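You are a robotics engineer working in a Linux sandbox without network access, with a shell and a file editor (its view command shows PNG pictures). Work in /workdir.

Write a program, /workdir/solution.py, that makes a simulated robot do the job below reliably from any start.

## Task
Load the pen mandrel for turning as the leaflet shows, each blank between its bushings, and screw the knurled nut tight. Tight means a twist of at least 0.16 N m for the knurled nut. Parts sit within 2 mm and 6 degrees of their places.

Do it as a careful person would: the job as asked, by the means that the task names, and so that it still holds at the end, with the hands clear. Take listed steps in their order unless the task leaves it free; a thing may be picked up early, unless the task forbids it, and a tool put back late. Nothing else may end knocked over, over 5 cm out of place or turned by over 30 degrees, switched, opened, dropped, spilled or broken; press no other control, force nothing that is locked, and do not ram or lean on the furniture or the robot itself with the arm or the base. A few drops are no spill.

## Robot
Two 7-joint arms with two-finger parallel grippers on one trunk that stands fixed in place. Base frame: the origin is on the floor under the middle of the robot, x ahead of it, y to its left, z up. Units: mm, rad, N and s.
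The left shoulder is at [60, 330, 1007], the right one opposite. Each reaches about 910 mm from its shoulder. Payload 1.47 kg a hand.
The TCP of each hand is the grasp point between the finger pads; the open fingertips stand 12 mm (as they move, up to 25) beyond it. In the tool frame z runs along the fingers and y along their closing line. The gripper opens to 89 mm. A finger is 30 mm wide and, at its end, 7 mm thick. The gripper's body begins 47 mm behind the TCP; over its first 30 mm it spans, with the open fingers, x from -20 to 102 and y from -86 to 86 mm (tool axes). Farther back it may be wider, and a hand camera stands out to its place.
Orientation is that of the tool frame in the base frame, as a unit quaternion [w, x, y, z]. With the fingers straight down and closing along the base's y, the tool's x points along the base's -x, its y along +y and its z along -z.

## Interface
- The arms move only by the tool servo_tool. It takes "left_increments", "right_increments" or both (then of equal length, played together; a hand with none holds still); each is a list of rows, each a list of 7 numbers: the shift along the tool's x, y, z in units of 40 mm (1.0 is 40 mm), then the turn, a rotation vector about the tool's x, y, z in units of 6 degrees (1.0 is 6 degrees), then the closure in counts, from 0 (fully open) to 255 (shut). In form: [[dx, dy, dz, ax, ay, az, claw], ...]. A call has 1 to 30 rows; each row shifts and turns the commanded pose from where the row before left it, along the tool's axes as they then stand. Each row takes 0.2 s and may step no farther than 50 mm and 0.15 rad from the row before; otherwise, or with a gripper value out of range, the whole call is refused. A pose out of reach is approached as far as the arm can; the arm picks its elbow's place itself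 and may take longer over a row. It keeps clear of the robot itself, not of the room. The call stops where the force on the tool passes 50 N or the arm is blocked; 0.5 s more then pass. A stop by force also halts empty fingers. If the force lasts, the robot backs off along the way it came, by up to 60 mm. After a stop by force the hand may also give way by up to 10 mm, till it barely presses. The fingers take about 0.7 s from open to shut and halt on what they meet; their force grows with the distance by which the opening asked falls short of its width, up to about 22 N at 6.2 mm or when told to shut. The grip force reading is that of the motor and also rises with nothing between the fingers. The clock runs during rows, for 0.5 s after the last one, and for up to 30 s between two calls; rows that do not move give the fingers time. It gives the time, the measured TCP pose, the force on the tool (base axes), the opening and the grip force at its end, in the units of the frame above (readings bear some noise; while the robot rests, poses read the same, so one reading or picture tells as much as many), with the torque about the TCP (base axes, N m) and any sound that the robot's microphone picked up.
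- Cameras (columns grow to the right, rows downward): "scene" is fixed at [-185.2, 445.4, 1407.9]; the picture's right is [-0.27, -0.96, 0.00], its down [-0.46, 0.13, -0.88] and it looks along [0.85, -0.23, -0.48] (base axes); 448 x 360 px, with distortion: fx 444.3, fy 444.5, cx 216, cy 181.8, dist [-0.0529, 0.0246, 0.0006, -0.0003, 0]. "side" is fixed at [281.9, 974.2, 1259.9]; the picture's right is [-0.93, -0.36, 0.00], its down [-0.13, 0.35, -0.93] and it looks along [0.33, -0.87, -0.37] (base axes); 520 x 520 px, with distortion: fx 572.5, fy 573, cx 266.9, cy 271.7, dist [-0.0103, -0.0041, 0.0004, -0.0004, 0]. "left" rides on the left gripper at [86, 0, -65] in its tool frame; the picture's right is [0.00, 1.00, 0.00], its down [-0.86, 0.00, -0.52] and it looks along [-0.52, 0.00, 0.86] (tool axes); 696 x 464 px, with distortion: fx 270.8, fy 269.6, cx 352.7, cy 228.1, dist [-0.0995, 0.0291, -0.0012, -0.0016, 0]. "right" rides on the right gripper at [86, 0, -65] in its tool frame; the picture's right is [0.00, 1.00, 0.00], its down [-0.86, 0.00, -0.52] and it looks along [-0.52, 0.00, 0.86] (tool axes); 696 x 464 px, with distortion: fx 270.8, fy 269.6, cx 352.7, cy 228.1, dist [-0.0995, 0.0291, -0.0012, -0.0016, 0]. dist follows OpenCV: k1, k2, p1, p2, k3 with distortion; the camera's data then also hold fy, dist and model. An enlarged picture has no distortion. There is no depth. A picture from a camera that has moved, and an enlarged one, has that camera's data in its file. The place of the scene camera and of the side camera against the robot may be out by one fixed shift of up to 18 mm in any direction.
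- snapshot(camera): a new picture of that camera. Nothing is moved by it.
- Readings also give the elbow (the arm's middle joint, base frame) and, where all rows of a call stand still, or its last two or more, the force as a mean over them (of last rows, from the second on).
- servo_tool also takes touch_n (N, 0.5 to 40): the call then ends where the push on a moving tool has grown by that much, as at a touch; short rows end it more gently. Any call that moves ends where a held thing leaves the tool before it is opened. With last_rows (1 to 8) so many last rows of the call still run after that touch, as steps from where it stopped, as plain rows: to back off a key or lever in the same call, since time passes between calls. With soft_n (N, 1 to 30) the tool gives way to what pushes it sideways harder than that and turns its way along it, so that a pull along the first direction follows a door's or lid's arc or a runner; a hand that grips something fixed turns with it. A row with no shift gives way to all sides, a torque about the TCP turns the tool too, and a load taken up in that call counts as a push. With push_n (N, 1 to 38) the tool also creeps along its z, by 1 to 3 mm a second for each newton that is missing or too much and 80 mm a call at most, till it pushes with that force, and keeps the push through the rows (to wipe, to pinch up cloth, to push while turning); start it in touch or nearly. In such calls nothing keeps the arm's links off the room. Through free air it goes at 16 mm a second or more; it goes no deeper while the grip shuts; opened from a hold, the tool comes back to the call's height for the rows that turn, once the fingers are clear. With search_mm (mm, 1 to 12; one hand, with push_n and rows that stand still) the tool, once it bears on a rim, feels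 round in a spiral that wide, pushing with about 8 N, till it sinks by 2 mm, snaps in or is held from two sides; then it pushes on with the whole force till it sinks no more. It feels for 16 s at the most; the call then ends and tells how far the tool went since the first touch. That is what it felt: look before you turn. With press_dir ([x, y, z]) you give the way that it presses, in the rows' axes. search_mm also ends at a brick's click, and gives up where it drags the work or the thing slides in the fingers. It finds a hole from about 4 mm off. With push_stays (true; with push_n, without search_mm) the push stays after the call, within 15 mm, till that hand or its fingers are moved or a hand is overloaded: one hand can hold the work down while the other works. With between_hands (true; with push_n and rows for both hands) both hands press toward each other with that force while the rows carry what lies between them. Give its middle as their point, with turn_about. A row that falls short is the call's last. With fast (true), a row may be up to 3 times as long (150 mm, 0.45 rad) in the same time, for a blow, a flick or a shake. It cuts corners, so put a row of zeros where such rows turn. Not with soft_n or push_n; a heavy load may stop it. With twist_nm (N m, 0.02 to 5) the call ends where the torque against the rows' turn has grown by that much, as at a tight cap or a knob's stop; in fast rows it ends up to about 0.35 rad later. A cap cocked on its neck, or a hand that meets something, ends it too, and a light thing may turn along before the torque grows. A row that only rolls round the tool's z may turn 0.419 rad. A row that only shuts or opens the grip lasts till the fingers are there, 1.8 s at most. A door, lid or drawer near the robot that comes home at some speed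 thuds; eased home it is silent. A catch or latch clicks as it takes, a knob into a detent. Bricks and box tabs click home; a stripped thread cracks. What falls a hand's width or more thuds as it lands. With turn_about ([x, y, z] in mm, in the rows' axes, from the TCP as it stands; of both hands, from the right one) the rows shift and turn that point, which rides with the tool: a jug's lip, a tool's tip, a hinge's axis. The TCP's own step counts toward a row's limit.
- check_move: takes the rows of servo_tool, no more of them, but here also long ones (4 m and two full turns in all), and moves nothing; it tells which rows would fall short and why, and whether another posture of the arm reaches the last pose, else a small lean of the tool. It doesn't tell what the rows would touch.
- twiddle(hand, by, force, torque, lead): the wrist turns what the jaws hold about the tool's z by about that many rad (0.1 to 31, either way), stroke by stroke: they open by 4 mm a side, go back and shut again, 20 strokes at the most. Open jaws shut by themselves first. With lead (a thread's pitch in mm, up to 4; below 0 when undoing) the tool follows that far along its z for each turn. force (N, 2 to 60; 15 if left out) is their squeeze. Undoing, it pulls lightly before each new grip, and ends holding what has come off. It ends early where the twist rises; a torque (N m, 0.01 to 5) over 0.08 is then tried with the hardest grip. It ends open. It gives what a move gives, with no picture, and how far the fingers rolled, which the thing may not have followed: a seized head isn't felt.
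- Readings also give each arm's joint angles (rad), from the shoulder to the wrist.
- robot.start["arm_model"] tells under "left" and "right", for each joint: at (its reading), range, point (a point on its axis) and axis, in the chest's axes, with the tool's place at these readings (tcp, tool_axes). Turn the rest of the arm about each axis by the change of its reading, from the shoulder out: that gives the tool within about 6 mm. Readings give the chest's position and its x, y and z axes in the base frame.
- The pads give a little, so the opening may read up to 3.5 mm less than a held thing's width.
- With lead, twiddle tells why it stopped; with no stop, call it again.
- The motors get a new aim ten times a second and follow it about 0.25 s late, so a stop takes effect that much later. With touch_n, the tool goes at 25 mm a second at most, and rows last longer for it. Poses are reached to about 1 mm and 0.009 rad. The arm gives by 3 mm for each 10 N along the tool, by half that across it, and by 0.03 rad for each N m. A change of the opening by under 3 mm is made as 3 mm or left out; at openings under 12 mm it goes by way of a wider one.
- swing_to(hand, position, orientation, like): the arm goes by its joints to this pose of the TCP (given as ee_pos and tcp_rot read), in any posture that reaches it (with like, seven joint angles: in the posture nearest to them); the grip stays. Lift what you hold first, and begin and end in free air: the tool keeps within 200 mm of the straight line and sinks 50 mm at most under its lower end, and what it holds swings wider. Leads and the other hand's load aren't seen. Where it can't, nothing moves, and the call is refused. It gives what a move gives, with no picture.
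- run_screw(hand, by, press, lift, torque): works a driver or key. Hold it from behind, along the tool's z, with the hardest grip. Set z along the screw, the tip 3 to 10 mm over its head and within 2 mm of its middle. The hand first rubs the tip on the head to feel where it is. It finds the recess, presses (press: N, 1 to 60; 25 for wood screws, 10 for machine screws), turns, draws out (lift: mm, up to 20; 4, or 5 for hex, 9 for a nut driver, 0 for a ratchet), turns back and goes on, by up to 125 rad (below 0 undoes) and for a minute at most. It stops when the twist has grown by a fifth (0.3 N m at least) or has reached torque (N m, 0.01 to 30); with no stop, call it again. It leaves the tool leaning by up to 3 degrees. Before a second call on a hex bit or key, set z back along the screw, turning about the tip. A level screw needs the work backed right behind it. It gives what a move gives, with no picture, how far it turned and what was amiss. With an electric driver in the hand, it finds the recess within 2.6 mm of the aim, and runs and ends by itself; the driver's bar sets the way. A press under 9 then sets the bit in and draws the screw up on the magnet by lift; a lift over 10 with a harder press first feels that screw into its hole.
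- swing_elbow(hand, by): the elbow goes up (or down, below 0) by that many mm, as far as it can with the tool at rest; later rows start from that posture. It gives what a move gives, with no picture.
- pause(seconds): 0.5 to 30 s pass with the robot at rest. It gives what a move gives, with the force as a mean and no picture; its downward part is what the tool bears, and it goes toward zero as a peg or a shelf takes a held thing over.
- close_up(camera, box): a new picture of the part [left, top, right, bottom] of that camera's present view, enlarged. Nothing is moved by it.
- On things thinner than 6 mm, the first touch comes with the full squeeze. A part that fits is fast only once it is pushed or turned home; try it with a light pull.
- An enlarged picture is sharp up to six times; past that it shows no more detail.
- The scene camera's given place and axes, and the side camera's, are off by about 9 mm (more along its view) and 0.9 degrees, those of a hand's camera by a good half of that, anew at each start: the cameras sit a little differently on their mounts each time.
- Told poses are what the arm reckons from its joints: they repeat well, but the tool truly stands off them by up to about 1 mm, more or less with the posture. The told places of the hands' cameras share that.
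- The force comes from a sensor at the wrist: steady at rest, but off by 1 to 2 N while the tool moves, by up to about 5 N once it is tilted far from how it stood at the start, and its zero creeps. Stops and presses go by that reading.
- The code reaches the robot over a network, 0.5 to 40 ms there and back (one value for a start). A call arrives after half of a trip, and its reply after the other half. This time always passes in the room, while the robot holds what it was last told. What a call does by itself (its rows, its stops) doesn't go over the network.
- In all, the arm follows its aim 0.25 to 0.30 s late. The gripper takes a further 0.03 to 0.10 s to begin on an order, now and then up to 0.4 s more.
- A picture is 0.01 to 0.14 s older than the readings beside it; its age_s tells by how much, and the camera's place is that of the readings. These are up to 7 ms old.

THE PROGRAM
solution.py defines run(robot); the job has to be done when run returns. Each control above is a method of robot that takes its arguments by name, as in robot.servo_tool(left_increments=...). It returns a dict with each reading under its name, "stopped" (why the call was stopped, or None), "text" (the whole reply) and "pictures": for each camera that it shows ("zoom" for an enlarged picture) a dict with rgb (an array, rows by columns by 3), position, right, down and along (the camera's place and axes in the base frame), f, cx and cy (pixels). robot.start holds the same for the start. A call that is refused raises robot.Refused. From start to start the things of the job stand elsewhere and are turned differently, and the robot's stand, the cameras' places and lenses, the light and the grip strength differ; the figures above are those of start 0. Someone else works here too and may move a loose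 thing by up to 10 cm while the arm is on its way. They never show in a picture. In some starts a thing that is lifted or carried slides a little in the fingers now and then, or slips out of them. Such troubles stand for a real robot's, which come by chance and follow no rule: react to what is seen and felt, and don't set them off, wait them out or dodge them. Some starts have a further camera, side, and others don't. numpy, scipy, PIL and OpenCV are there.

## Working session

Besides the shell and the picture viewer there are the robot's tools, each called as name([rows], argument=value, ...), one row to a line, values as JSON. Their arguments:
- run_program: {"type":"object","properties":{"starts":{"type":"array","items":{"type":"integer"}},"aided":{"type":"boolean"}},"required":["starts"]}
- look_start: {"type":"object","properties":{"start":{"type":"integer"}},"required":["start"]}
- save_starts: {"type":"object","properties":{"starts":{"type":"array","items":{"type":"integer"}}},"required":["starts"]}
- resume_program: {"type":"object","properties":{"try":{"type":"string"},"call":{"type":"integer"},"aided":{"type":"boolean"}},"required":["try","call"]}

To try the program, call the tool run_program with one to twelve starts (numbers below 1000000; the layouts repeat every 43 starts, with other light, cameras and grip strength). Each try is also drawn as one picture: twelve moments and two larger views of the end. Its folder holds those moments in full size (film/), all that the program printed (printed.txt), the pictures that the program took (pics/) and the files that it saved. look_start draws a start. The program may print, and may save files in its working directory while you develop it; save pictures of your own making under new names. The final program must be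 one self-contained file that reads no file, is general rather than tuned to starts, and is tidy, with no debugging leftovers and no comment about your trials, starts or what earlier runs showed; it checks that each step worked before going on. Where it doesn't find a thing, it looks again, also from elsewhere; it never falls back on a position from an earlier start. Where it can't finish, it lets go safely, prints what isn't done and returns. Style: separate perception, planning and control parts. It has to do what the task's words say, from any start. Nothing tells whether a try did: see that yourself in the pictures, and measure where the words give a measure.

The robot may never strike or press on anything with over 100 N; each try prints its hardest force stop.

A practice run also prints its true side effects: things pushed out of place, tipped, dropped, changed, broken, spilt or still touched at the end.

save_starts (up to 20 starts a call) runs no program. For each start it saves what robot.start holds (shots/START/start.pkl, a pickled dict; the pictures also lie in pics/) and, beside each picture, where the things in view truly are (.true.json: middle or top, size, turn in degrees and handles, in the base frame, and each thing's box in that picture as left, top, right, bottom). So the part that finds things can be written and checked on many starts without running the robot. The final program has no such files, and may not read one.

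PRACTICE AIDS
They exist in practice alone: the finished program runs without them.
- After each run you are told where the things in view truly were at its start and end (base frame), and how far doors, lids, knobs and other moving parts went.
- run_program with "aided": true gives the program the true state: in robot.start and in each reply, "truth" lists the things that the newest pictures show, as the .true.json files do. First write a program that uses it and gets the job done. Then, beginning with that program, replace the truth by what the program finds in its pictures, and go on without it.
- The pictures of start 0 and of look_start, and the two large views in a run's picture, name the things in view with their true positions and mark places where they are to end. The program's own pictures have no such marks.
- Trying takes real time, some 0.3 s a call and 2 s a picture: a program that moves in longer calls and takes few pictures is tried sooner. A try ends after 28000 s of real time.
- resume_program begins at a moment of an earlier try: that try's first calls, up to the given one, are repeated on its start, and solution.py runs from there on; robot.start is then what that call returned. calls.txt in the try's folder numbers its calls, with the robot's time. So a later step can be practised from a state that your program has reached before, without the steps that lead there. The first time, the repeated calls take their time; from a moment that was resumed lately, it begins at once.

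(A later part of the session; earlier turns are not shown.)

```bash
cd /workdir && cat > dev/d.sh <<'E'
python3 /workdir/dev/dig.py "$@" | grep -v "on_rod\|TROUBLE.*slipped\|raise_elbow\|MESS dropped" | sed 's/INJECT slip at/INJ/; s/true tilt/tt/; s/knurled //g; s/ bushing//g; s/ way [0-9]//g; s/ flips.*| tw/ tw/' | cut -c1-${W:-200}
E
W=330 bash dev/d.sh 039
```

```text
== 039_start315
[ 33 37s] survey n=8
[167 287s] MESS done
[188 295s] survey long blank [648. 401. 739.] 90deg 0.30; brass [531. 445. 752.] 90deg 0.21; short blank [565. 301. 740.] 90deg 0.57; black [483. 356. 737.] 90deg 0.36; steel [594. 443. 735.] 90deg 0.26 n=8
[188 295s] transfer spacer: tilt 0 az -4 c 10.2 w 15+5 -> bench lean 0 tilt -0 az -10 c 0.6 drop 0
[201 344s] descend HIGH carry
[227 382s] touch_down True over goal 176.1
[228 394s] feel_down over goal 96.5 lateral [0.05 0.74] F [-0.7 0.25 0.03]
[241 418s] identify steel 0.29 [593.05 443.34 735.57] lean 90 err [-0.95 -0.66 -1.43] tt 90
[241 418s] transfer steel: tilt 12 az 7 c 1.7 w 19+11 -> bench lean 90 tilt 0 az 69 c 1.0 drop 0
[268 463s] identify steel 0.29 [598.92 519.84 735.64] lean 90 err [-0.08 -0.16 -1.36] tt 90
[272 472s] resting 0.00 shift [ 5.38 4.09 -0.02] turn 12.3 lean 90 err [-12.71 70.94 -1.37] tt 90
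[272 472s] TROUBLE in take : the steel is no longer where it was
[296 487s] survey long blank [648. 403. 739.] 90deg 0.40; brass [531. 445. 751.] 90deg 0.23; short blank [565. 301. 739.] 90deg 0.50; black [483. 356. 736.] 90deg 0.38; steel [618. 454. 736.] 90deg 0.23 n=7
[303 528s] identify steel 0.30 [616.66 452.63 735.01] lean 90 err [-0.34 -0.37 -1.99] tt 90
[318 557s] descend HIGH carry
[336 586s] identify long blank 0.24 [648.05 402.04 739.32] lean 90 err [ 0.05 0.04 -1.68] tt 90
[336 586s] transfer long blank: tilt -10 az -17 c 7.2 w 22+5 -> rod tilt 80 az 49 c 0.5 drop 0
[347 618s] descend HIGH carry
[367 652s] identify brass 0.23 [530.9 446.35 751.55] lean 90 err [-0.1 0.35 -1.45] tt 90
[367 652s] TROUBLE in fetch : the brass cannot be taken where it lies
[385 662s] survey brass [533. 441. 752.] WRONG([531.0, 446.0, 753.0] 90deg) 90deg 0.21; short blank [565. 301. 740.] 90deg 0.44; black [483. 356. 737.] 90deg 0.32 n=6
[392 697s] identify brass 0.37 [530.89 445.56 751.91] lean 90 err [-0.11 -0.44 -1.09] tt 90
[407 731s] descend HIGH carry
[428 766s] identify short blank 0.31 [564.68 300.61 739.64] lean 90 err [-0.32 -0.39 -1.36] tt 90
[458 832s] identify black 0.41 [483.19 354.97 736.64] lean 90 err [ 0.19 -0.03 -1.36] tt 90
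[472 864s] descend HIGH carry
[552 1122s] END loaded 8 cpu 213 rss 602
   rod 0.7:0.76 8.8:0.19 1.3:0.72 -2.3:0.72 -0.5:0.12 0.4:0.68 0.4:0.75 -0.2:0.72 0.4:0.83 8.2:0.55 1.6:0.53 | twiddle 33.5 | lifts 35 20 35 35 35
== 039_start316
[ 17 29s] calibrate [663.24 309.33 747.83] yaw 135.0 mount [-0.13 0.34 14.58] [0.13 0.3 0.09] views 6 anchors 0
[ 33 39s] survey n=8
[ 92 152s] MESS flipped nut
[161 271s] MESS no flip
[181 309s] MESS done
[202 318s] survey long blank [740. 125. 750.] 73deg 0.35; nut [608. 171. 737.] 180deg 0.44; brass [738. 312. 738.] 90deg 0.34; short blank [623. 300. 759.] 90deg 0.52; steel [700. 596. 739.] 78deg 0.23 n=8
[202 318s] transfer spacer: tilt -0 az -40 c 4.3 w 15+16 -> bench lean 0 tilt -0 az 4 c 0.0 drop 0
[211 362s] touch_down True z 769.4
[211 362s] TROUBLE in take : the fingers met something on their way to the spacer
[235 379s] survey long blank [739. 122. 741.] 90deg 0.30; nut [608. 171. 737.] 180deg 0.44; brass [738. 312. 738.] 90deg 0.32; short blank [623. 300. 759.] 90deg 0.56; steel [760. 270. 737.] 90deg 0.19 n=8
[235 379s] transfer spacer: tilt -12 az -84 c 13.6 w 15+5 -> bench lean 0 tilt -12 az -55 c 0.6 drop 0
[250 432s] descend HIGH carry
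[276 471s] touch_down True over goal 176.8
[277 480s] feel_down over goal 96.9 lateral [-0.43 0.15] F [ 0.48 -0.08 -0.22]
[290 506s] identify steel 0.28 [757.87 270.9 736.38] lean 90 err [ 222.87 -199.1 -17.62] tt 0
[290 506s] transfer steel: tilt -10 az 93 c 3.8 w 14+16 -> rod tilt 80 az 49 c 2.1 drop 20
[323 561s] identify long blank 0.37 [739.88 123.62 749.06] lean 73 err [-0.12 -0.38 -1.94] tt 110
[338 595s] between_fingers 0.62 shift [-2.13 1.11 -1.53] turn [-0.17 -1.16 0.02] err [-97.51 167.95 228.35] tt 110
[357 629s] identify brass 0.43 [738.58 312.16 736.91] lean 90 err [ 162.58 -128.84 -21.09] tt 0
[357 629s] transfer brass: tilt 0 az 54 c 5.7 w 26+16 -> bench lean 90 tilt 0 az 7 c 0.1 drop 0
[371 654s] descend HIGH carry
[384 676s] identify brass 0.39 [507.9 273.2 736.77] lean 90 err [ -68.1 -167.8 -21.23] tt 0
[419 740s] identify short blank 0.58 [623.04 299.98 757.26] lean 90 err [-210.96 128.98 -11.74] tt 0
[436 780s] descend HIGH carry
[438 781s] between_fingers 0.49 shift [-2.01 0.35 -0.9 ] turn [ 0.01 -0.05 -0.02] err [-189.59 158.76 206.02] tt 0
[470 831s] touch_down True over goal 39.5
[506 910s] identify nut 0.43 [608.09 170.91 736.06] lean 180 err [-0.91 -0.09 -3.94] tt 169
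[506 910s] transfer nut: tilt 62 az 1 c 2.4 w 26+16 -> bench lean 105 tilt -13 az -136 c 4.1 drop 0
[522 940s] descend HIGH carry
[524 942s] between_fingers 0.57 shift [ 0.76 0.03 -1.59] turn [-0. -0.51 0.01] err [ 1.97 0.75 -0.32] tt 105
[535 962s] identify nut 0.22 [557.82 214.6 743.33] lean 90 err [ 0.82 -1.4 0.33] tt 90
[539 970s] resting 0.37 shift [-7.16 -0.22 -0.88] turn 3.3 lean 90 err [ 0.02 -0.16 -1.26] tt 90
[582 1188s] END loaded 8 cpu 205 rss 599
   rod -3.2:0.15 1.3:0.68 0.7:0.68 0.7:0.66 0.1:0.76 0.1:0.73 0.1:0.80 0.4:0.66 7.9:0.63 1.9:0.63 | twiddle 33.5 | lifts 20 35 55 55 20 35 55
== 039_start317
[ 33 36s] survey brass [589. -50. 757.] 0deg 0.35 n=8
[171 297s] MESS done
[192 306s] survey long blank [ 542. -417. 742.] 90deg 0.52; nut [ 740. -357. 743.] 90deg 0.31; brass [622. -76. 752.] 90deg 0.33; short blank [ 628. -400. 757.] 90deg 0.52; spacer [ 624. -216. 738.] 90deg 0.40; spa
[197 343s] identify spacer 0.48 [ 623.05 -215.72 737.95] lean 90 err [-0.95 -0.72 0.95] tt 90
[197 343s] transfer spacer: tilt 0 az 72 c 3.9 w 15+7 -> rod tilt 90 az -58 c 3.0 drop 30
[211 368s] descend HIGH carry
[219 377s] touch_down True over goal 176.2
[220 390s] feel_down over goal 96.7 lateral [-0.13 0.24] F [-2.03 0.64 1.3 ]
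[225 400s] transfer steel: tilt 12 az -7 c 0.1 w 14+16 -> bench lean 0 tilt 12 az 15 c 0.2 drop 0
[278 485s] identify long blank 0.19 [ 540. -418.64 740.8 ] lean 90 err [-2. -1.64 -0.2 ] tt 90
[300 526s] touch_down True over goal 2.5
[301 537s] feel_down over goal 2.1 lateral [ 0.45 -0.82] F [-0.64 -1.03 6.11]
[312 557s] identify brass 0.43 [621.55 -75.58 752.39] lean 90 err [-0.45 -0.58 -0.61] tt 90
[342 612s] identify short blank 0.64 [ 627.51 -400.53 756.34] lean 90 err [-0.49 -0.53 0.34] tt 90
[377 672s] identify black 0.41 [ 715.11 -306.27 736.95] lean 90 err [ 0.11 -1.27 -1.05] tt 90
[390 696s] servo_tool stopped: stopped in row 14 (right hand): the held thing left the tool; the commanded pose is now the measured one
[414 713s] survey nut [ 740. -356. 742.] 90deg 0.31; spacer [ 580. -470. 737.] 90deg 0.48; black [ 537. -210. 737.] 90deg 0.37 n=3
[419 742s] identify black 0.43 [ 536.78 -209.85 737.52] lean 90 err [-0.22 -0.85 -0.48] tt 90
[448 793s] identify spacer 0.42 [ 579.22 -470.23 737.66] lean 90 err [-0.78 -0.23 0.66] tt 90
[472 830s] touch_down True over goal 20.1
[484 867s] identify nut 0.28 [ 739.65 -356.33 742.72] lean 90 err [-0.35 -0.33 -0.28] tt 90
[510 918s] servo_tool stopped: stopped in row 2 (right hand): the held thing left the tool; the commanded pose is now the measured one
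[531 1090s] END loaded 8 cpu 143 rss 599
   rod 0.1:0.71 -0.8:0.67 -3.5:0.74 -0.5:0.75 -0.5:0.77 12.7:0.23 -0.8:0.70 -0.5:0.69 6.7:0.70 6.7:0.72 0.1:0.68 | twiddle 33.1 | lifts 110 20 35 55 80 110 55 55 35
== 039_start318
[ 33 38s] survey n=8
[179 301s] MESS done
[200 310s] survey long blank [716. 100. 739.] 90deg 0.53; brass [588. 336. 737.] 90deg 0.26; short blank [598. 502. 739.] 90deg 0.60; spacer [587. 388. 751.] 90deg 0.47; black [660. 392. 738.] 180deg 0.43; steel bu
[207 352s] identify spacer 0.47 [586.57 387.55 750.71] lean 90 err [-0.43 -0.45 -1.29] tt 90
[207 352s] transfer spacer: tilt -28 az -155 c 5.6 w 15+16 -> rod tilt 62 az -14 c 1.7 drop 20
[239 412s] identify steel 0.13 [651.83 662.8 735.41] lean 90 err [ 98.83 343.8 -1.59] tt 90
[239 412s] TROUBLE in fetch : the steel cannot be taken where it lies
[262 425s] survey long blank [716. 100. 740.] 90deg 0.63; brass [588. 337. 737.] 90deg 0.28; short blank [598. 502. 740.] 90deg 0.59; black [660. 392. 738.] 180deg 0.42; steel [553. 319. 735.] 90deg 0.18 n=
[269 466s] identify steel 0.28 [552.43 319.4 735.23] lean 90 err [-0.57 0.4 -1.77] tt 90
[269 466s] transfer steel: tilt 0 az -141 c 1.5 w 14+16 -> rod tilt 90 az 79 c 2.0 drop 15
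[288 502s] touch_down True over goal 163.0
[289 515s] feel_down over goal 83.0 lateral [-0.07 0.59] F [-1.3 0.86 1.89]
[301 538s] identify long blank 0.19 [715.41 98.18 739.5 ] lean 90 err [-0.59 -1.82 -1.5 ] tt 90
[307 562s] touch_down True z 758.6
[319 590s] descend HIGH carry
[321 591s] between_fingers 0.41 shift [-2.11 0.15 -0.66] turn [ 0.07 -0.18 0.15] err [-0.66 -0.12 -1.28] tt 180
[339 625s] identify brass 0.38 [588.33 336.22 736.57] lean 90 err [-0.67 0.22 -1.43] tt 90
[339 625s] transfer brass: tilt 56 az -62 c 11.2 w 26+16 LOOSE roll 0 -> bench lean 90 tilt 56 az -52 c 0.5 drop 0
[353 656s] servo_tool stopped: stopped in row 8 (left hand): the held thing left the tool; the commanded pose is now the measured one
[372 673s] survey brass [506. 273. 737.] 90deg 0.28; short blank [598. 502. 740.] 90deg 0.65; black [660. 392. 738.] 180deg 0.44 n=5
[379 709s] identify brass 0.42 [504.94 274.01 736.95] lean 90 err [-1.06 0.01 -1.05] tt 90
[396 738s] touch_down True over goal 90.3
[397 750s] feel_down over goal 13.9 lateral [0.42 0.29] F [-0.47 2.44 1.97]
[409 771s] identify short blank 0.63 [598.63 502.01 739.47] lean 90 err [-0.37 0.01 -1.53] tt 90
[409 771s] transfer short blank: tilt 0 az 97 c 7.0 w 22+5 -> rod tilt 90 az -45 c 0.5 drop 0
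[445 830s] identify black 0.48 [659.99 391.97 738.23] lean 180 err [-0.01 -0.03 -0.77] tt 180
[445 830s] transfer black: tilt -12 az 39 c 7.0 w 16+16 -> bench lean 105 tilt 63 az 11 c 6.7 drop 5
[458 867s] descend HIGH carry
[460 869s] between_fingers 0.36 shift [-1.67 0.31 -0.6 ] turn [ 0. -0.18 0.01] err [ 0.02 0.29 -0.64] tt 105
[471 889s] identify black 0.43 [539.45 236.76 736.67] lean 90 err [-0.55 -0.24 -1.33] tt 90
[557 1160s] END loaded 8 cpu 204 rss 603
   rod -0.8:0.77 13.6:0.20 0.1:0.71 0.7:0.62 -2.3:0.13 0.4:0.74 -0.5:0.75 -0.2:0.73 -0.2:0.84 7.9:0.66 1.0:0.64 | twiddle 33.5 | lifts 35 80 35 55 55 20 20 20
```

```bash
cd /workdir && ls && wc -l src/*.py && cat dev/build.sh && ls runs | tail -20
```

```text
dev
mont.py
pics
runs
shots
solution.py
src
start0
summ.py
v
    23 src/00_head.py
   191 src/10_geometry.py
   357 src/20_models.py
   200 src/30_pictures.py
    80 src/32_mandrel.py
   137 src/34_bench.py
   173 src/36_parts.py
    71 src/38_checks.py
    92 src/40_kinematics.py
   145 src/42_grips.py
   311 src/44_planner.py
   165 src/50_control.py
   112 src/52_observer.py
   241 src/54_handler.py
   145 src/60_job.py
  2443 total
#!/bin/bash
# build.sh [extra files]: concatenates the sources
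cd /workdir; cat src/*.py > dev/core.py; cat src/*.py "$@" > solution.py
035_start301
036_start213
036_start302
036_start303
036_start304
036_start305
036_start306
036_start307
036_start308
036_start309
036_start310
037_start309
038_start311
038_start312
038_start313
038_start314
039_start315
039_start316
039_start317
039_start318
```

```bash
cd /workdir && cat src/00_head.py src/10_geometry.py src/20_models.py
```

```text
"""Load a pen mandrel as its leaflet shows and screw the knurled nut tight.

The leaflet's order, from the collar up: spacer, steel bushing (step up), long blank,
brass bushing, short blank, black bushing (step down), spacer, knurled nut (boss down).

Sections: geometry, the kit and the hand as models, perception, planning, control, the job.
Units are mm, rad and N, in the robot's base frame unless a name says otherwise.
"""
from contextlib import contextmanager
from dataclasses import dataclass, field, replace
from functools import cached_property, lru_cache, partial, reduce
from itertools import product

import cv2
import numpy as np
from scipy import ndimage
from scipy.optimize import least_squares
from scipy.spatial import KDTree


class Trouble(Exception):
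    """A step did not work out."""


# ======================================================================================
# Geometry
# ======================================================================================

EX, EY, UP = np.eye(3)
deg = np.radians


def unit(v):
    v = np.asarray(v, float)
    return v / np.linalg.norm(v, axis=-1, keepdims=True)


def wrap(angle, period=2 * np.pi):
    """The angle brought into -period/2 .. period/2."""
    return (angle + period / 2) % period - period / 2


def rotation(vector):
    return cv2.Rodrigues(np.asarray(vector, float))[0]


def rotation_vector(matrix):
    return cv2.Rodrigues(np.ascontiguousarray(matrix))[0].ravel()


def turn_between(a, b):
    return float(np.linalg.norm(rotation_vector(a.T @ b)))


def heading(azimuth):
    return np.array([np.cos(azimuth), np.sin(azimuth), 0.0])


def azimuth_of(v):
    return float(np.arctan2(v[1], v[0]))


def flat_distance(a, b):
    return float(np.hypot(a[0] - b[0], a[1] - b[1]))


def grid(*axes):
    """All combinations of the given values, one a row."""
    return np.stack(np.meshgrid(*axes, indexing="ij"), -1).reshape(-1, len(axes)).astype(float)


def span(half, step):
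    return np.arange(-np.floor(half / step), np.floor(half / step) + 0.5) * step


class Pose:
    """A place p and axes R (as columns)."""

    def __init__(self, p, R=None):
        self.p = np.array(p, float)
        self.R = np.eye(3) if R is None else np.array(R, float)

    def __matmul__(self, other):
        return Pose(self.p + self.R @ other.p, self.R @ other.R)

    def inverse(self):
        return Pose(-self.R.T @ self.p, self.R.T)

    def to_world(self, points):
        return np.asarray(points, float) @ self.R.T + self.p

    def to_local(self, points):
        return (np.asarray(points, float) - self.p) @ self.R

    def coordinates(self, points):
        """The points' local x, y and z, each as an array of its own."""
        flat = self.R.T @ np.reshape(points, (-1, 3)).T - (self.p @ self.R)[:, None]
        return flat.reshape(3, *np.shape(points)[:-1])

    def shifted(self, shift):
        return Pose(self.p + shift, self.R)

    def at_height(self, z):
        return Pose([self.p[0], self.p[1], z], self.R)

    def nudged(self, change, axes=np.eye(3)):
        """Shifted by change[:3] and turned about its own origin by change[3:], both in `axes`."""
        return Pose(self.p + axes @ change[:3], rotation(axes @ change[3:]) @ self.R)

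    def toward(self, other, share):
        return self.nudged(share * np.r_[other.p - self.p, rotation_vector(other.R @ self.R.T)])

    @property
    def yaw(self):
        return azimuth_of(self.R[:, 0])


FLIP = Pose([0, 0, 0], rotation(np.pi * EX))


def yawed(p, yaw):
    return Pose(p, rotation(yaw * UP))


def along(route, step):
    """Poses on the straight legs between those of the route, so close that a hand moves by about `step` between them."""
    yield route[0]
    for a, b in zip(route, route[1:]):
        count = int(np.ceil((np.linalg.norm(b.p - a.p) + 150 * turn_between(a.R, b.R)) / step))
        yield from (a.toward(b, (k + 1) / count) for k in range(count))


def beyond(overs):
    """The signed distance from a solid, given how far the points lie beyond its faces in each direction."""
    return np.sqrt(sum(np.maximum(over, 0) ** 2 for over in overs)) + np.minimum(reduce(np.maximum, overs), 0)


class Box:
    def __init__(self, pose, half):
        self.pose, self.half = pose, np.array(half, float)

    @classmethod
    def between(cls, low, high):
        low, high = np.minimum(low, high), np.maximum(low, high)
        return cls(Pose((low + high) / 2), (high - low) / 2)

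    def placed(self, pose):
        return Box(pose @ self.pose, self.half)

    def distance(self, points):
        """Signed distance of the points from the surface."""
        return beyond([np.abs(along) - half for along, half in zip(self.pose.coordinates(points), self.half)])

    def hides(self, points, eye):
        """Which of the points have this box between themselves and the eye."""
        start = self.pose.to_local(eye)
        way = self.pose.to_local(points) - start + 1e-9
        a, b = (-self.half - start) / way, (self.half - start) / way
        enter, leave = np.minimum(a, b).max(-1), np.maximum(a, b).min(-1)
        return (enter < leave) & (leave > 0) & (enter < 1)

    def surface(self, step):
        ticks = [np.linspace(-h, h, int(np.ceil(2 * h / step)) + 1) for h in self.half]
        points = grid(*ticks)
        return self.pose.to_world(points[(np.abs(points) > self.half - 1e-6).any(1)])


class Cylinder:
    """Round about the z axis of its pose, which lies in its middle."""

    def __init__(self, pose, radius, half_length):
        self.pose, self.half = pose, np.array([radius, radius, half_length], float)

    def placed(self, pose):
        return Cylinder(pose @ self.pose, self.half[0], self.half[2])

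    def distance(self, points):
        x, y, z = self.pose.coordinates(points)
        return beyond([np.sqrt(x * x + y * y) - self.half[0], np.abs(z) - self.half[2]])


def circle(radius, z, count, centre=(0, 0)):
    """Points on a level circle, and their tangents."""
    a = (np.arange(count) + 0.5) * 2 * np.pi / count
    points = np.stack([centre[0] + radius * np.cos(a), centre[1] + radius * np.sin(a), np.full(count, z)], 1)
    return points, np.stack([-np.sin(a), np.cos(a), np.zeros(count)], 1)


def segment(a, b, count):
    """Points on a straight line, and their tangents."""
    a, b = np.array(a, float), np.array(b, float)
    share = (np.arange(count)[:, None] + 0.5) / count
    return a + share * (b - a), np.tile(unit(b - a), (count, 1))


def rectangle(half_x, half_y, z, step):
    corners = [(half_x, half_y, z), (-half_x, half_y, z), (-half_x, -half_y, z), (half_x, -half_y, z)]
    return joined(segment(a, b, max(2, round(np.linalg.norm(np.subtract(a, b)) / step)))
                  for a, b in zip(corners, corners[1:] + corners[:1]))


def flanks(radius, z0, z1, eye, count):
    """The two outlines of an upright cylinder as seen from the eye."""
    distance = np.hypot(eye[0], eye[1])
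    if distance < 1.5 * radius:
        return np.zeros((0, 3)), np.zeros((0, 3))
    ends = [radius * heading(azimuth_of(eye) + side * np.arccos(radius / distance)) for side in (-1, 1)]
    return joined(segment(end + z0 * UP, end + z1 * UP, count) for end in ends)


def joined(curves):
    points, tangents = zip(*curves)
    return np.concatenate(points), np.concatenate(tangents)


# ======================================================================================
# Models: the kit and the hand
# ======================================================================================

BENCH_HEIGHT = 730.0    # only where the search begins; heights are then taken from the mandrel


class Shade:
    """Ranges of lightness, warmth and yellowness, all measured against the colour of the bench."""
    SOFTNESS = np.array([0.25, 0.04, 0.035], np.float32)

    def __init__(self, *ranges):
        self.ranges = np.array(ranges, np.float32)

    def match(self, tones):
        """From 0 to 1, how well the tones fit any of the ranges."""
        return np.max([np.clip(1 + np.minimum(tones - low, high - tones) / self.SOFTNESS, 0, 1).prod(-1)
                       for low, high in self.ranges.transpose(0, 2, 1)], axis=0)


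BLUE = Shade([(-0.9, 0.6), (-0.06, 0.04), (-0.03, 0.03)])
DARK_WOOD = Shade([(-0.6, 0.7), (0.24, 0.38), (-0.03, 0.06)])
ORANGE_WOOD = Shade([(-0.4, 1.0), (0.33, 0.58), (0.04, 0.25)], [(0.45, 1.2), (0.2, 0.5), (0.02, 0.3)])
PALE_WOOD = Shade([(-0.7, 0.7), (0.28, 0.40), (0.06, 0.13)])
RED_WOOD = Shade([(-1.6, 0.2), (0.22, 0.60), (-0.80, -0.12)])
WHITE = Shade([(-0.05, 1.2), (0.10, 0.20), (-0.04, 0.04)])
PAPER = Shade([(0.0, 1.2), (0.11, 0.26), (-0.05, 0.05)])
STEEL = Shade([(-0.45, 0.9), (0.12, 0.25), (-0.05, 0.03)])
BLACK = Shade([(-2.5, -0.6), (0.06, 0.27), (-0.06, 0.04)], [(-0.6, -0.25), (0.08, 0.19), (-0.05, 0.03)])
BRASS = Shade([(-1.6, 1.0), (0.25, 1.2), (0.19, 1.5)], [(0.55, 1.2), (0.14, 0.22), (0.05, 1.0)])


@dataclass(frozen=True, eq=False)
class Kind:
    """A kind of part. Its frame lies in its middle, with z pointing up once it is on the mandrel."""
    name: str
    shade: Shade
    barrels: tuple      # (radius or half width, from z, to z), z from the lower end
    bore: float
    rims: tuple         # (radius, z) of the circles that show as edges
    band: tuple         # (from z, to z) of the stretch that the fingers hold and that the stack bears on
    square: bool = False
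    reversible: bool = True

    @property
    def length(self):
        return self.barrels[-1][2]

    @property
    def radius(self):
        return max(barrel[0] for barrel in self.barrels)

    @property
    def diagonal(self):
        return float(np.hypot(self.length, 2 * self.radius))

    def level(self, z):
        """A height above the lower end as a z in the part's frame."""
        return z - self.length / 2

    def solid(self):
        if self.square:
            return Box(Pose([0, 0, 0]), [self.radius, self.radius, self.length / 2])
        return Cylinder(Pose([0, 0, 0]), self.radius, self.length / 2)

    def contains(self, points, skin=0.25):
        r, z = np.hypot(points[..., 0], points[..., 1]), points[..., 2] + self.length / 2
        across = np.abs(points[..., :2]).max(-1) if self.square else r
        inside = np.zeros(r.shape, bool)
        for radius, z0, z1 in self.barrels:
            inside |= (across < radius - skin) & (z > z0 + skin) & (z < z1 - skin)
        return inside & (r > self.bore + skin)

    def unhidden(self, points, eye):
        steps = np.geomspace(0.5, self.length + 2 * self.radius, 28)[:, None, None]
        return ~self.contains(points + steps * unit(eye - points)).any(0)

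    def skin(self, eye):
        """Points on the surface that shows from the eye, in the part's frame."""
        rings = []
        for radius, z0, z1 in self.barrels:
            around = rectangle(radius, radius, 0, 5.0)[0] if self.square else circle(radius, 0, 20)[0]
            rings += [around + self.level(z) * UP for z in np.arange(z0 + 1, z1, 4.0 if self.square else 2.0)]
            rings += [circle((radius + self.bore) / 2, self.level(z), 20)[0] for z in (z0, z1)]
        points = np.vstack(rings)
        return points[self.unhidden(points, eye)]

    def extent(self, direction):
        """How far it reaches from its middle in a direction of its own frame."""
        x, y, z = direction
        across = abs(x) + abs(y) if self.square else np.hypot(x, y)
        return max(radius * across + z * self.level(end) for radius, *ends in self.barrels for end in ends)

    def rested(self, place, floor, R):
        """Its pose with these axes, on a floor at that place."""
        return Pose([place[0], place[1], floor + self.extent(-R[2])], R)

    def edges(self, eye, step):
        """Points and tangents of the edges that show from the eye, in the part's frame."""
        curves = [circle(r, self.level(z), max(10, round(2 * np.pi * r / step))) for r, z in self.rims]
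        for radius, z0, z1 in self.barrels:
            z0, z1, count = self.level(z0), self.level(z1), max(2, round((z1 - z0) / step))
            if self.square:
                curves += [rectangle(radius, radius, z, step) for z in (z0, z1)]
                curves += [segment((x, y, z0), (x, y, z1), count) for x, y in grid([-radius, radius], [-radius, radius])]
            else:
                curves.append(flanks(radius, z0, z1, eye, count))
        points, tangents = joined(curves)
        seen = self.unhidden(points, eye)
        return points[seen], tangents[seen]


SPACER = Kind("spacer", WHITE, ((7.5, 0, 14),), 4.2,
              ((7.5, 0.3), (7.5, 13.7), (4.2, 0.7), (4.2, 13.3)), (0, 14))
STEEL_BUSHING = Kind("steel bushing", STEEL, ((7, 0, 12), (5.7, 12, 17), (5.1, 17, 19)), 4.3,
                     ((7, 0.3), (7, 11.6), (5.1, 19), (4.45, 19), (4.3, 0.4)), (0, 12), reversible=False)
BRASS_BUSHING = Kind("brass bushing", BRASS, ((5.1, 0, 2), (5.7, 2, 7), (8.5, 7, 19), (5.7, 19, 24), (5.1, 24, 26)), 4.3,
                     ((5.1, 0), (4.45, 0), (8.5, 7.4), (8.5, 18.6), (5.1, 26), (4.45, 26)), (7, 19))
BLACK_BUSHING = Kind("black bushing", BLACK, ((5.1, 0, 2), (5.7, 2, 7), (8, 7, 19)), 4.3,
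                     ((5.1, 0), (4.45, 0), (8, 7.3), (8, 18.7), (4.3, 18.6)), (7, 19), reversible=False)
LONG_BLANK = Kind("long blank", RED_WOOD, ((11, 0, 58),), 6.1, ((6.4, 0), (6.05, 0.3), (6.05, 57.7), (6.4, 58)), (0, 58), square=True)
SHORT_BLANK = Kind("short blank", PALE_WOOD, ((11, 0, 48),), 6.1, ((6.4, 0), (6.05, 0.3), (6.05, 47.7), (6.4, 48)), (0, 48), square=True)
NUT = Kind("knurled nut", BRASS, ((7.5, 0, 4), (12.8, 4, 15)), 4.3,
           ((7.5, 0), (4.3, 0), (12.1, 4), (12.8, 4.8), (12.8, 14.2), (12.1, 15), (4.35, 15)), (4, 15), reversible=False)

STACK = (SPACER, STEEL_BUSHING, LONG_BLANK, BRASS_BUSHING, SHORT_BLANK, BLACK_BUSHING, SPACER, NUT)
KINDS = tuple(dict.fromkeys(STACK))


class Mandrel:
    """Its frame lies on the base's top, under the rod, with x along the base's long side."""
    BASE = (60.0, 40.0)
    BASE_THICKNESS = 18.0
    SCREWS = grid([-48, 48], [-28, 28], [0])
    SCREW_RADIUS = 4.0
    FLANGE = (16.0, 4.0)
    COLLAR = (11.0, 16.0)
    ROD_RADIUS = 4.0
    TIP = (3.0, 193.4)
    PITCH = 1.25
    LANDMARKS = np.vstack([SCREWS, [0, 0, TIP[1]]])

    @classmethod
    def edges(cls, eye, step):
        curves = [rectangle(*cls.BASE, -0.5, 3 * step), circle(*cls.FLANGE, round(50 / step)), circle(*cls.TIP, round(40 / step))]
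        curves += [circle(cls.SCREW_RADIUS, 0, round(25 / step), screw[:2]) for screw in cls.SCREWS]
        return joined(curves)


class RodTip:
    """The rod's flat end, in a frame at its middle."""

    @staticmethod
    def edges(eye, step):
        return circle(Mandrel.TIP[0], 0, 48)


@dataclass(frozen=True, eq=False)
class Slab:
    """A kind of oblong fixture. Its frame lies in the middle of its top."""
    shade: Shade
    half: tuple
    height: float
    pegs: tuple = ()
    peg_radius: float = 0.0
    PEG_HEIGHT = 11.0

    def edges(self, eye, step):
        pegs = [circle(self.peg_radius, self.PEG_HEIGHT, 10, peg) for peg in self.pegs]
        return joined([rectangle(*self.half, -0.5, 3 * step)] + pegs)

    def body(self):
        return Box(Pose(-self.height / 2 * UP), [*self.half, self.height / 2])

    def solids(self):
        return [self.body()] + [upright_cylinder(np.r_[peg, 0], self.peg_radius, self.PEG_HEIGHT) for peg in self.pegs]


BUSHING_BOARD = Slab(DARK_WOOD, (73.0, 48.0), 15.0, tuple(grid([-50, 0, 50], [-26, 26])), 3.2)
BLANK_STAND = Slab(DARK_WOOD, (58.0, 30.0), 15.0, tuple(grid([-30, 30], [0])), 4.5)
KIT_TRAY = Slab(ORANGE_WOOD, (105.0, 145.0), 36.0)


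class Leaflet:
    """Its frame lies in the middle of its foot, with y pointing behind it."""
    HALF_WIDTH, LENGTH, LEAN = 210.0, 282.0, deg(20)

    @classmethod
    def solids(cls):
        sheet = Box(Pose([0, 10, cls.LENGTH / 2]), [cls.HALF_WIDTH + 15, 14, cls.LENGTH / 2 + 5])
        return [sheet.placed(Pose([0, 0, 0], rotation(-cls.LEAN * EX))), Box(Pose([0, 145, 130]), [cls.HALF_WIDTH + 15, 60, 135])]


class Wall:
    """Its frame lies on its face, with x pointing into it."""

    @staticmethod
    def solids():
        return [Box(Pose([200, 0, 0]), [200, 2000, 2000])]


@dataclass(eq=False)
class Fixture:
    model: object
    pose: Pose

    def solids(self):
        return [solid.placed(self.pose) for solid in self.model.solids()]


@dataclass(eq=False)
class Part:
    kind: Kind
    pose: Pose

    @property
    def axis(self):
        return self.pose.R[:, 2]

    @property
    def lean(self):
        return float(np.arccos(np.clip(self.axis[2], -1, 1)))

    def solid(self):
        return self.kind.solid().placed(self.pose)


def upright_cylinder(foot, radius, height):
    return Cylinder(Pose(foot + height / 2 * UP), radius, height / 2)


@dataclass
class Scene:
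    """What is known of the bench."""
    mandrel: Pose
    fixtures: list = field(default_factory=list)    # boards, tray and leaflet
    parts: list = field(default_factory=list)       # the loose parts
    bare: np.ndarray = None                         # places where the bench is bare
    loaded: int = 0                                 # how many parts of STACK are on the rod

    @property
    def bench(self):
        return self.mandrel.p[2] - Mandrel.BASE_THICKNESS

    @property
    def tip(self):
        return self.mandrel.to_world(Mandrel.LANDMARKS[-1])

    def seat(self, index):
        """The pose of STACK[index] on the loaded mandrel."""
        kind = STACK[index]
        below = Mandrel.COLLAR[1] + sum(other.band[1] - other.band[0] for other in STACK[:index])
        return self.mandrel.shifted((below - kind.level(0 if kind is NUT else kind.band[0])) * UP)

    def goal(self):
        """Where the next part is to be let go: on its seat, but the nut on the rod's end."""
        seat = self.seat(self.loaded)
        return seat.at_height(self.tip[2] + NUT.length / 2) if STACK[self.loaded] is NUT else seat

    def base(self):
        half = Mandrel.BASE_THICKNESS / 2
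        return Box(self.mandrel.shifted(-half * UP), [*Mandrel.BASE, half])

    def column(self):
        """The room that the rod takes up, with all that goes on it."""
        return upright_cylinder(self.mandrel.p, Mandrel.FLANGE[0], Mandrel.TIP[1])

    def rod_blinds(self):
        """Boxes round the rod and what is on it."""
        boxes = [Box.between([-6, -6, 0], [6, 6, Mandrel.TIP[1] + 2]).placed(self.mandrel)]
        for index, kind in enumerate(STACK[:self.loaded]):
            boxes.append(Box(self.seat(index), np.add([kind.radius, kind.radius, kind.length / 2], 1.5)))
        return boxes

    def platforms(self):
        """The boxes on whose tops a part may rest."""
        return [self.base()] + [fixture.solids()[0] for fixture in self.fixtures if isinstance(fixture.model, Slab)]

    def floors(self, point, reach):
        """The heights of the surfaces within reach of the point on which a part may rest."""
        boxes = self.platforms()
        gaps = [float((np.abs(box.pose.to_local(point)) - box.half)[:2].max()) for box in boxes]
        heights = [box.pose.p[2] + box.half[2] for box, gap in zip(boxes, gaps) if gap < reach]
        return sorted(set(heights + [self.bench] * (min(gaps) > -reach)))

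    def fixed_solids(self):
        """All but the loose parts; the bench comes first."""
        foot = self.mandrel.p
        solids = [Box(Pose([foot[0], foot[1], self.bench - 100]), [1500, 1500, 100]), self.base()]
        solids += [upright_cylinder(foot, *size) for size in (Mandrel.FLANGE, Mandrel.COLLAR, (Mandrel.ROD_RADIUS, Mandrel.TIP[1]))]
        solids += [Part(STACK[index], self.seat(index)).solid() for index in range(self.loaded)]
        return solids + [solid for fixture in self.fixtures for solid in fixture.solids()]

    def solids(self, without=None):
        return self.fixed_solids() + [part.solid() for part in self.parts if part is not without]


FULL_OPENING = 88.8
FINGER_HALF_WIDTH = 15.0
CAMERA_IN_TOOL = Pose([86, 0, -65], np.array([[0, 1, 0], [-0.857, 0, -0.515], [-0.515, 0, 0.857]]).T)


def fingertip_reach(opening):
    """How far the fingertips stand beyond the TCP; they swing on 55 mm links."""
    sideways = 35.5 - (FULL_OPENING - opening) / 2
    return float(np.sqrt(55.0 ** 2 - sideways ** 2) - 30.0)


def finger_boxes(opening):
    """Pads, their backs and the linkage, in the tool frame."""
    tip, gap, boxes = fingertip_reach(opening), opening / 2, []
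    for side in (-1, 1):
        knuckle, elbow = np.array([0, side * (gap + 11), tip - 49]), np.array([0, side * (51 + 0.75 * gap), tip - 76 - 0.3 * gap])
        link = Pose((knuckle + elbow) / 2, rotation(np.arctan2(*(elbow - knuckle)[:0:-1]) * EX))
        boxes += [Box.between([-15, side * gap, tip - 40], [15, side * (gap + 7), tip]),
                  Box.between([-8.5, side * (gap + 7), tip - 45], [8.5, side * (gap + 13.5), tip - 8]),
                  Box.between([-16, side * (gap + 3), -50], [16, side * (gap + 18), tip - 38]),
                  Box(link, [8, np.linalg.norm(elbow - knuckle) / 2 + 3, 8])]
    return boxes


class Fingers:
    """The edges of the fingers that the hand's camera sees at that opening, in the tool frame."""

    def __init__(self, opening):
        self.gap, self.tip = opening / 2, fingertip_reach(opening)
        self.landmarks = grid([-FINGER_HALF_WIDTH, FINGER_HALF_WIDTH], [0], [self.tip])

    def edges(self, eye, step):
        lines = (((15, 6.7, -37), (15, 6.7, -3), 24), ((14.5, 2.2, -0.9), (14.5, 6, -0.9), 8), ((11, 0, -0.3), (-11, 0, -0.3), 16),
                 ((-15.9, 0, -4), (-15.9, 0, -34), 16), ((15, 2.2, -38.6), (15, 6, -38.6), 8))
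        origin = np.array([0, self.gap, self.tip])
        return joined(segment((origin + a) * [1, side, 1], (origin + b) * [1, side, 1], count) for a, b, count in lines for side in (-1, 1))


def body_points():
    """Points on the gripper's tapering body, in the tool frame."""
    rings = [Box.between([-18, -48, -48], [18, 48, -47]).surface(8.0), Box.between([-59, -17, -122], [-34, 17, -86]).surface(7.0),
             Box.between([-14, 38, -195], [14, 55, -160]).surface(8.0)]
    for z in np.arange(-52.0, -170.0, -8.0):
        half_x, half_y, corner = (np.interp(-z, [50, 85, 160], sizes) for sizes in ([22, 28, 38], [54, 54, 41], [10, 16, 34]))
        around = circle(1.0, 0, 40)[0]
        flat = rectangle(half_x - corner, half_y - corner, 0, 7.0)[0]
        rings.append(np.sign(around) * [half_x - corner, half_y - corner, 0] + corner * around + z * UP)
        rings.append(flat + corner * np.sign(flat) * (np.abs(flat) > np.array([half_x, half_y, corner + 1]) - corner - 1e-6) + z * UP)
    return np.vstack(rings)


CAMERA_BOXES = (Box(Pose([96, 0, -84], rotation(deg(-28) * EY)), [14, 12, 13]),
                Box(Pose([60, 0, -109], rotation(deg(-33) * EY)), [30, 10, 6]))


def facing(azimuth, tilt):
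    """Tool axes with the camera's side toward the azimuth and the fingers swung from straight down toward it."""
    return rotation(azimuth * UP) @ rotation(-tilt * EY) @ np.diag([1.0, -1.0, -1.0])
```

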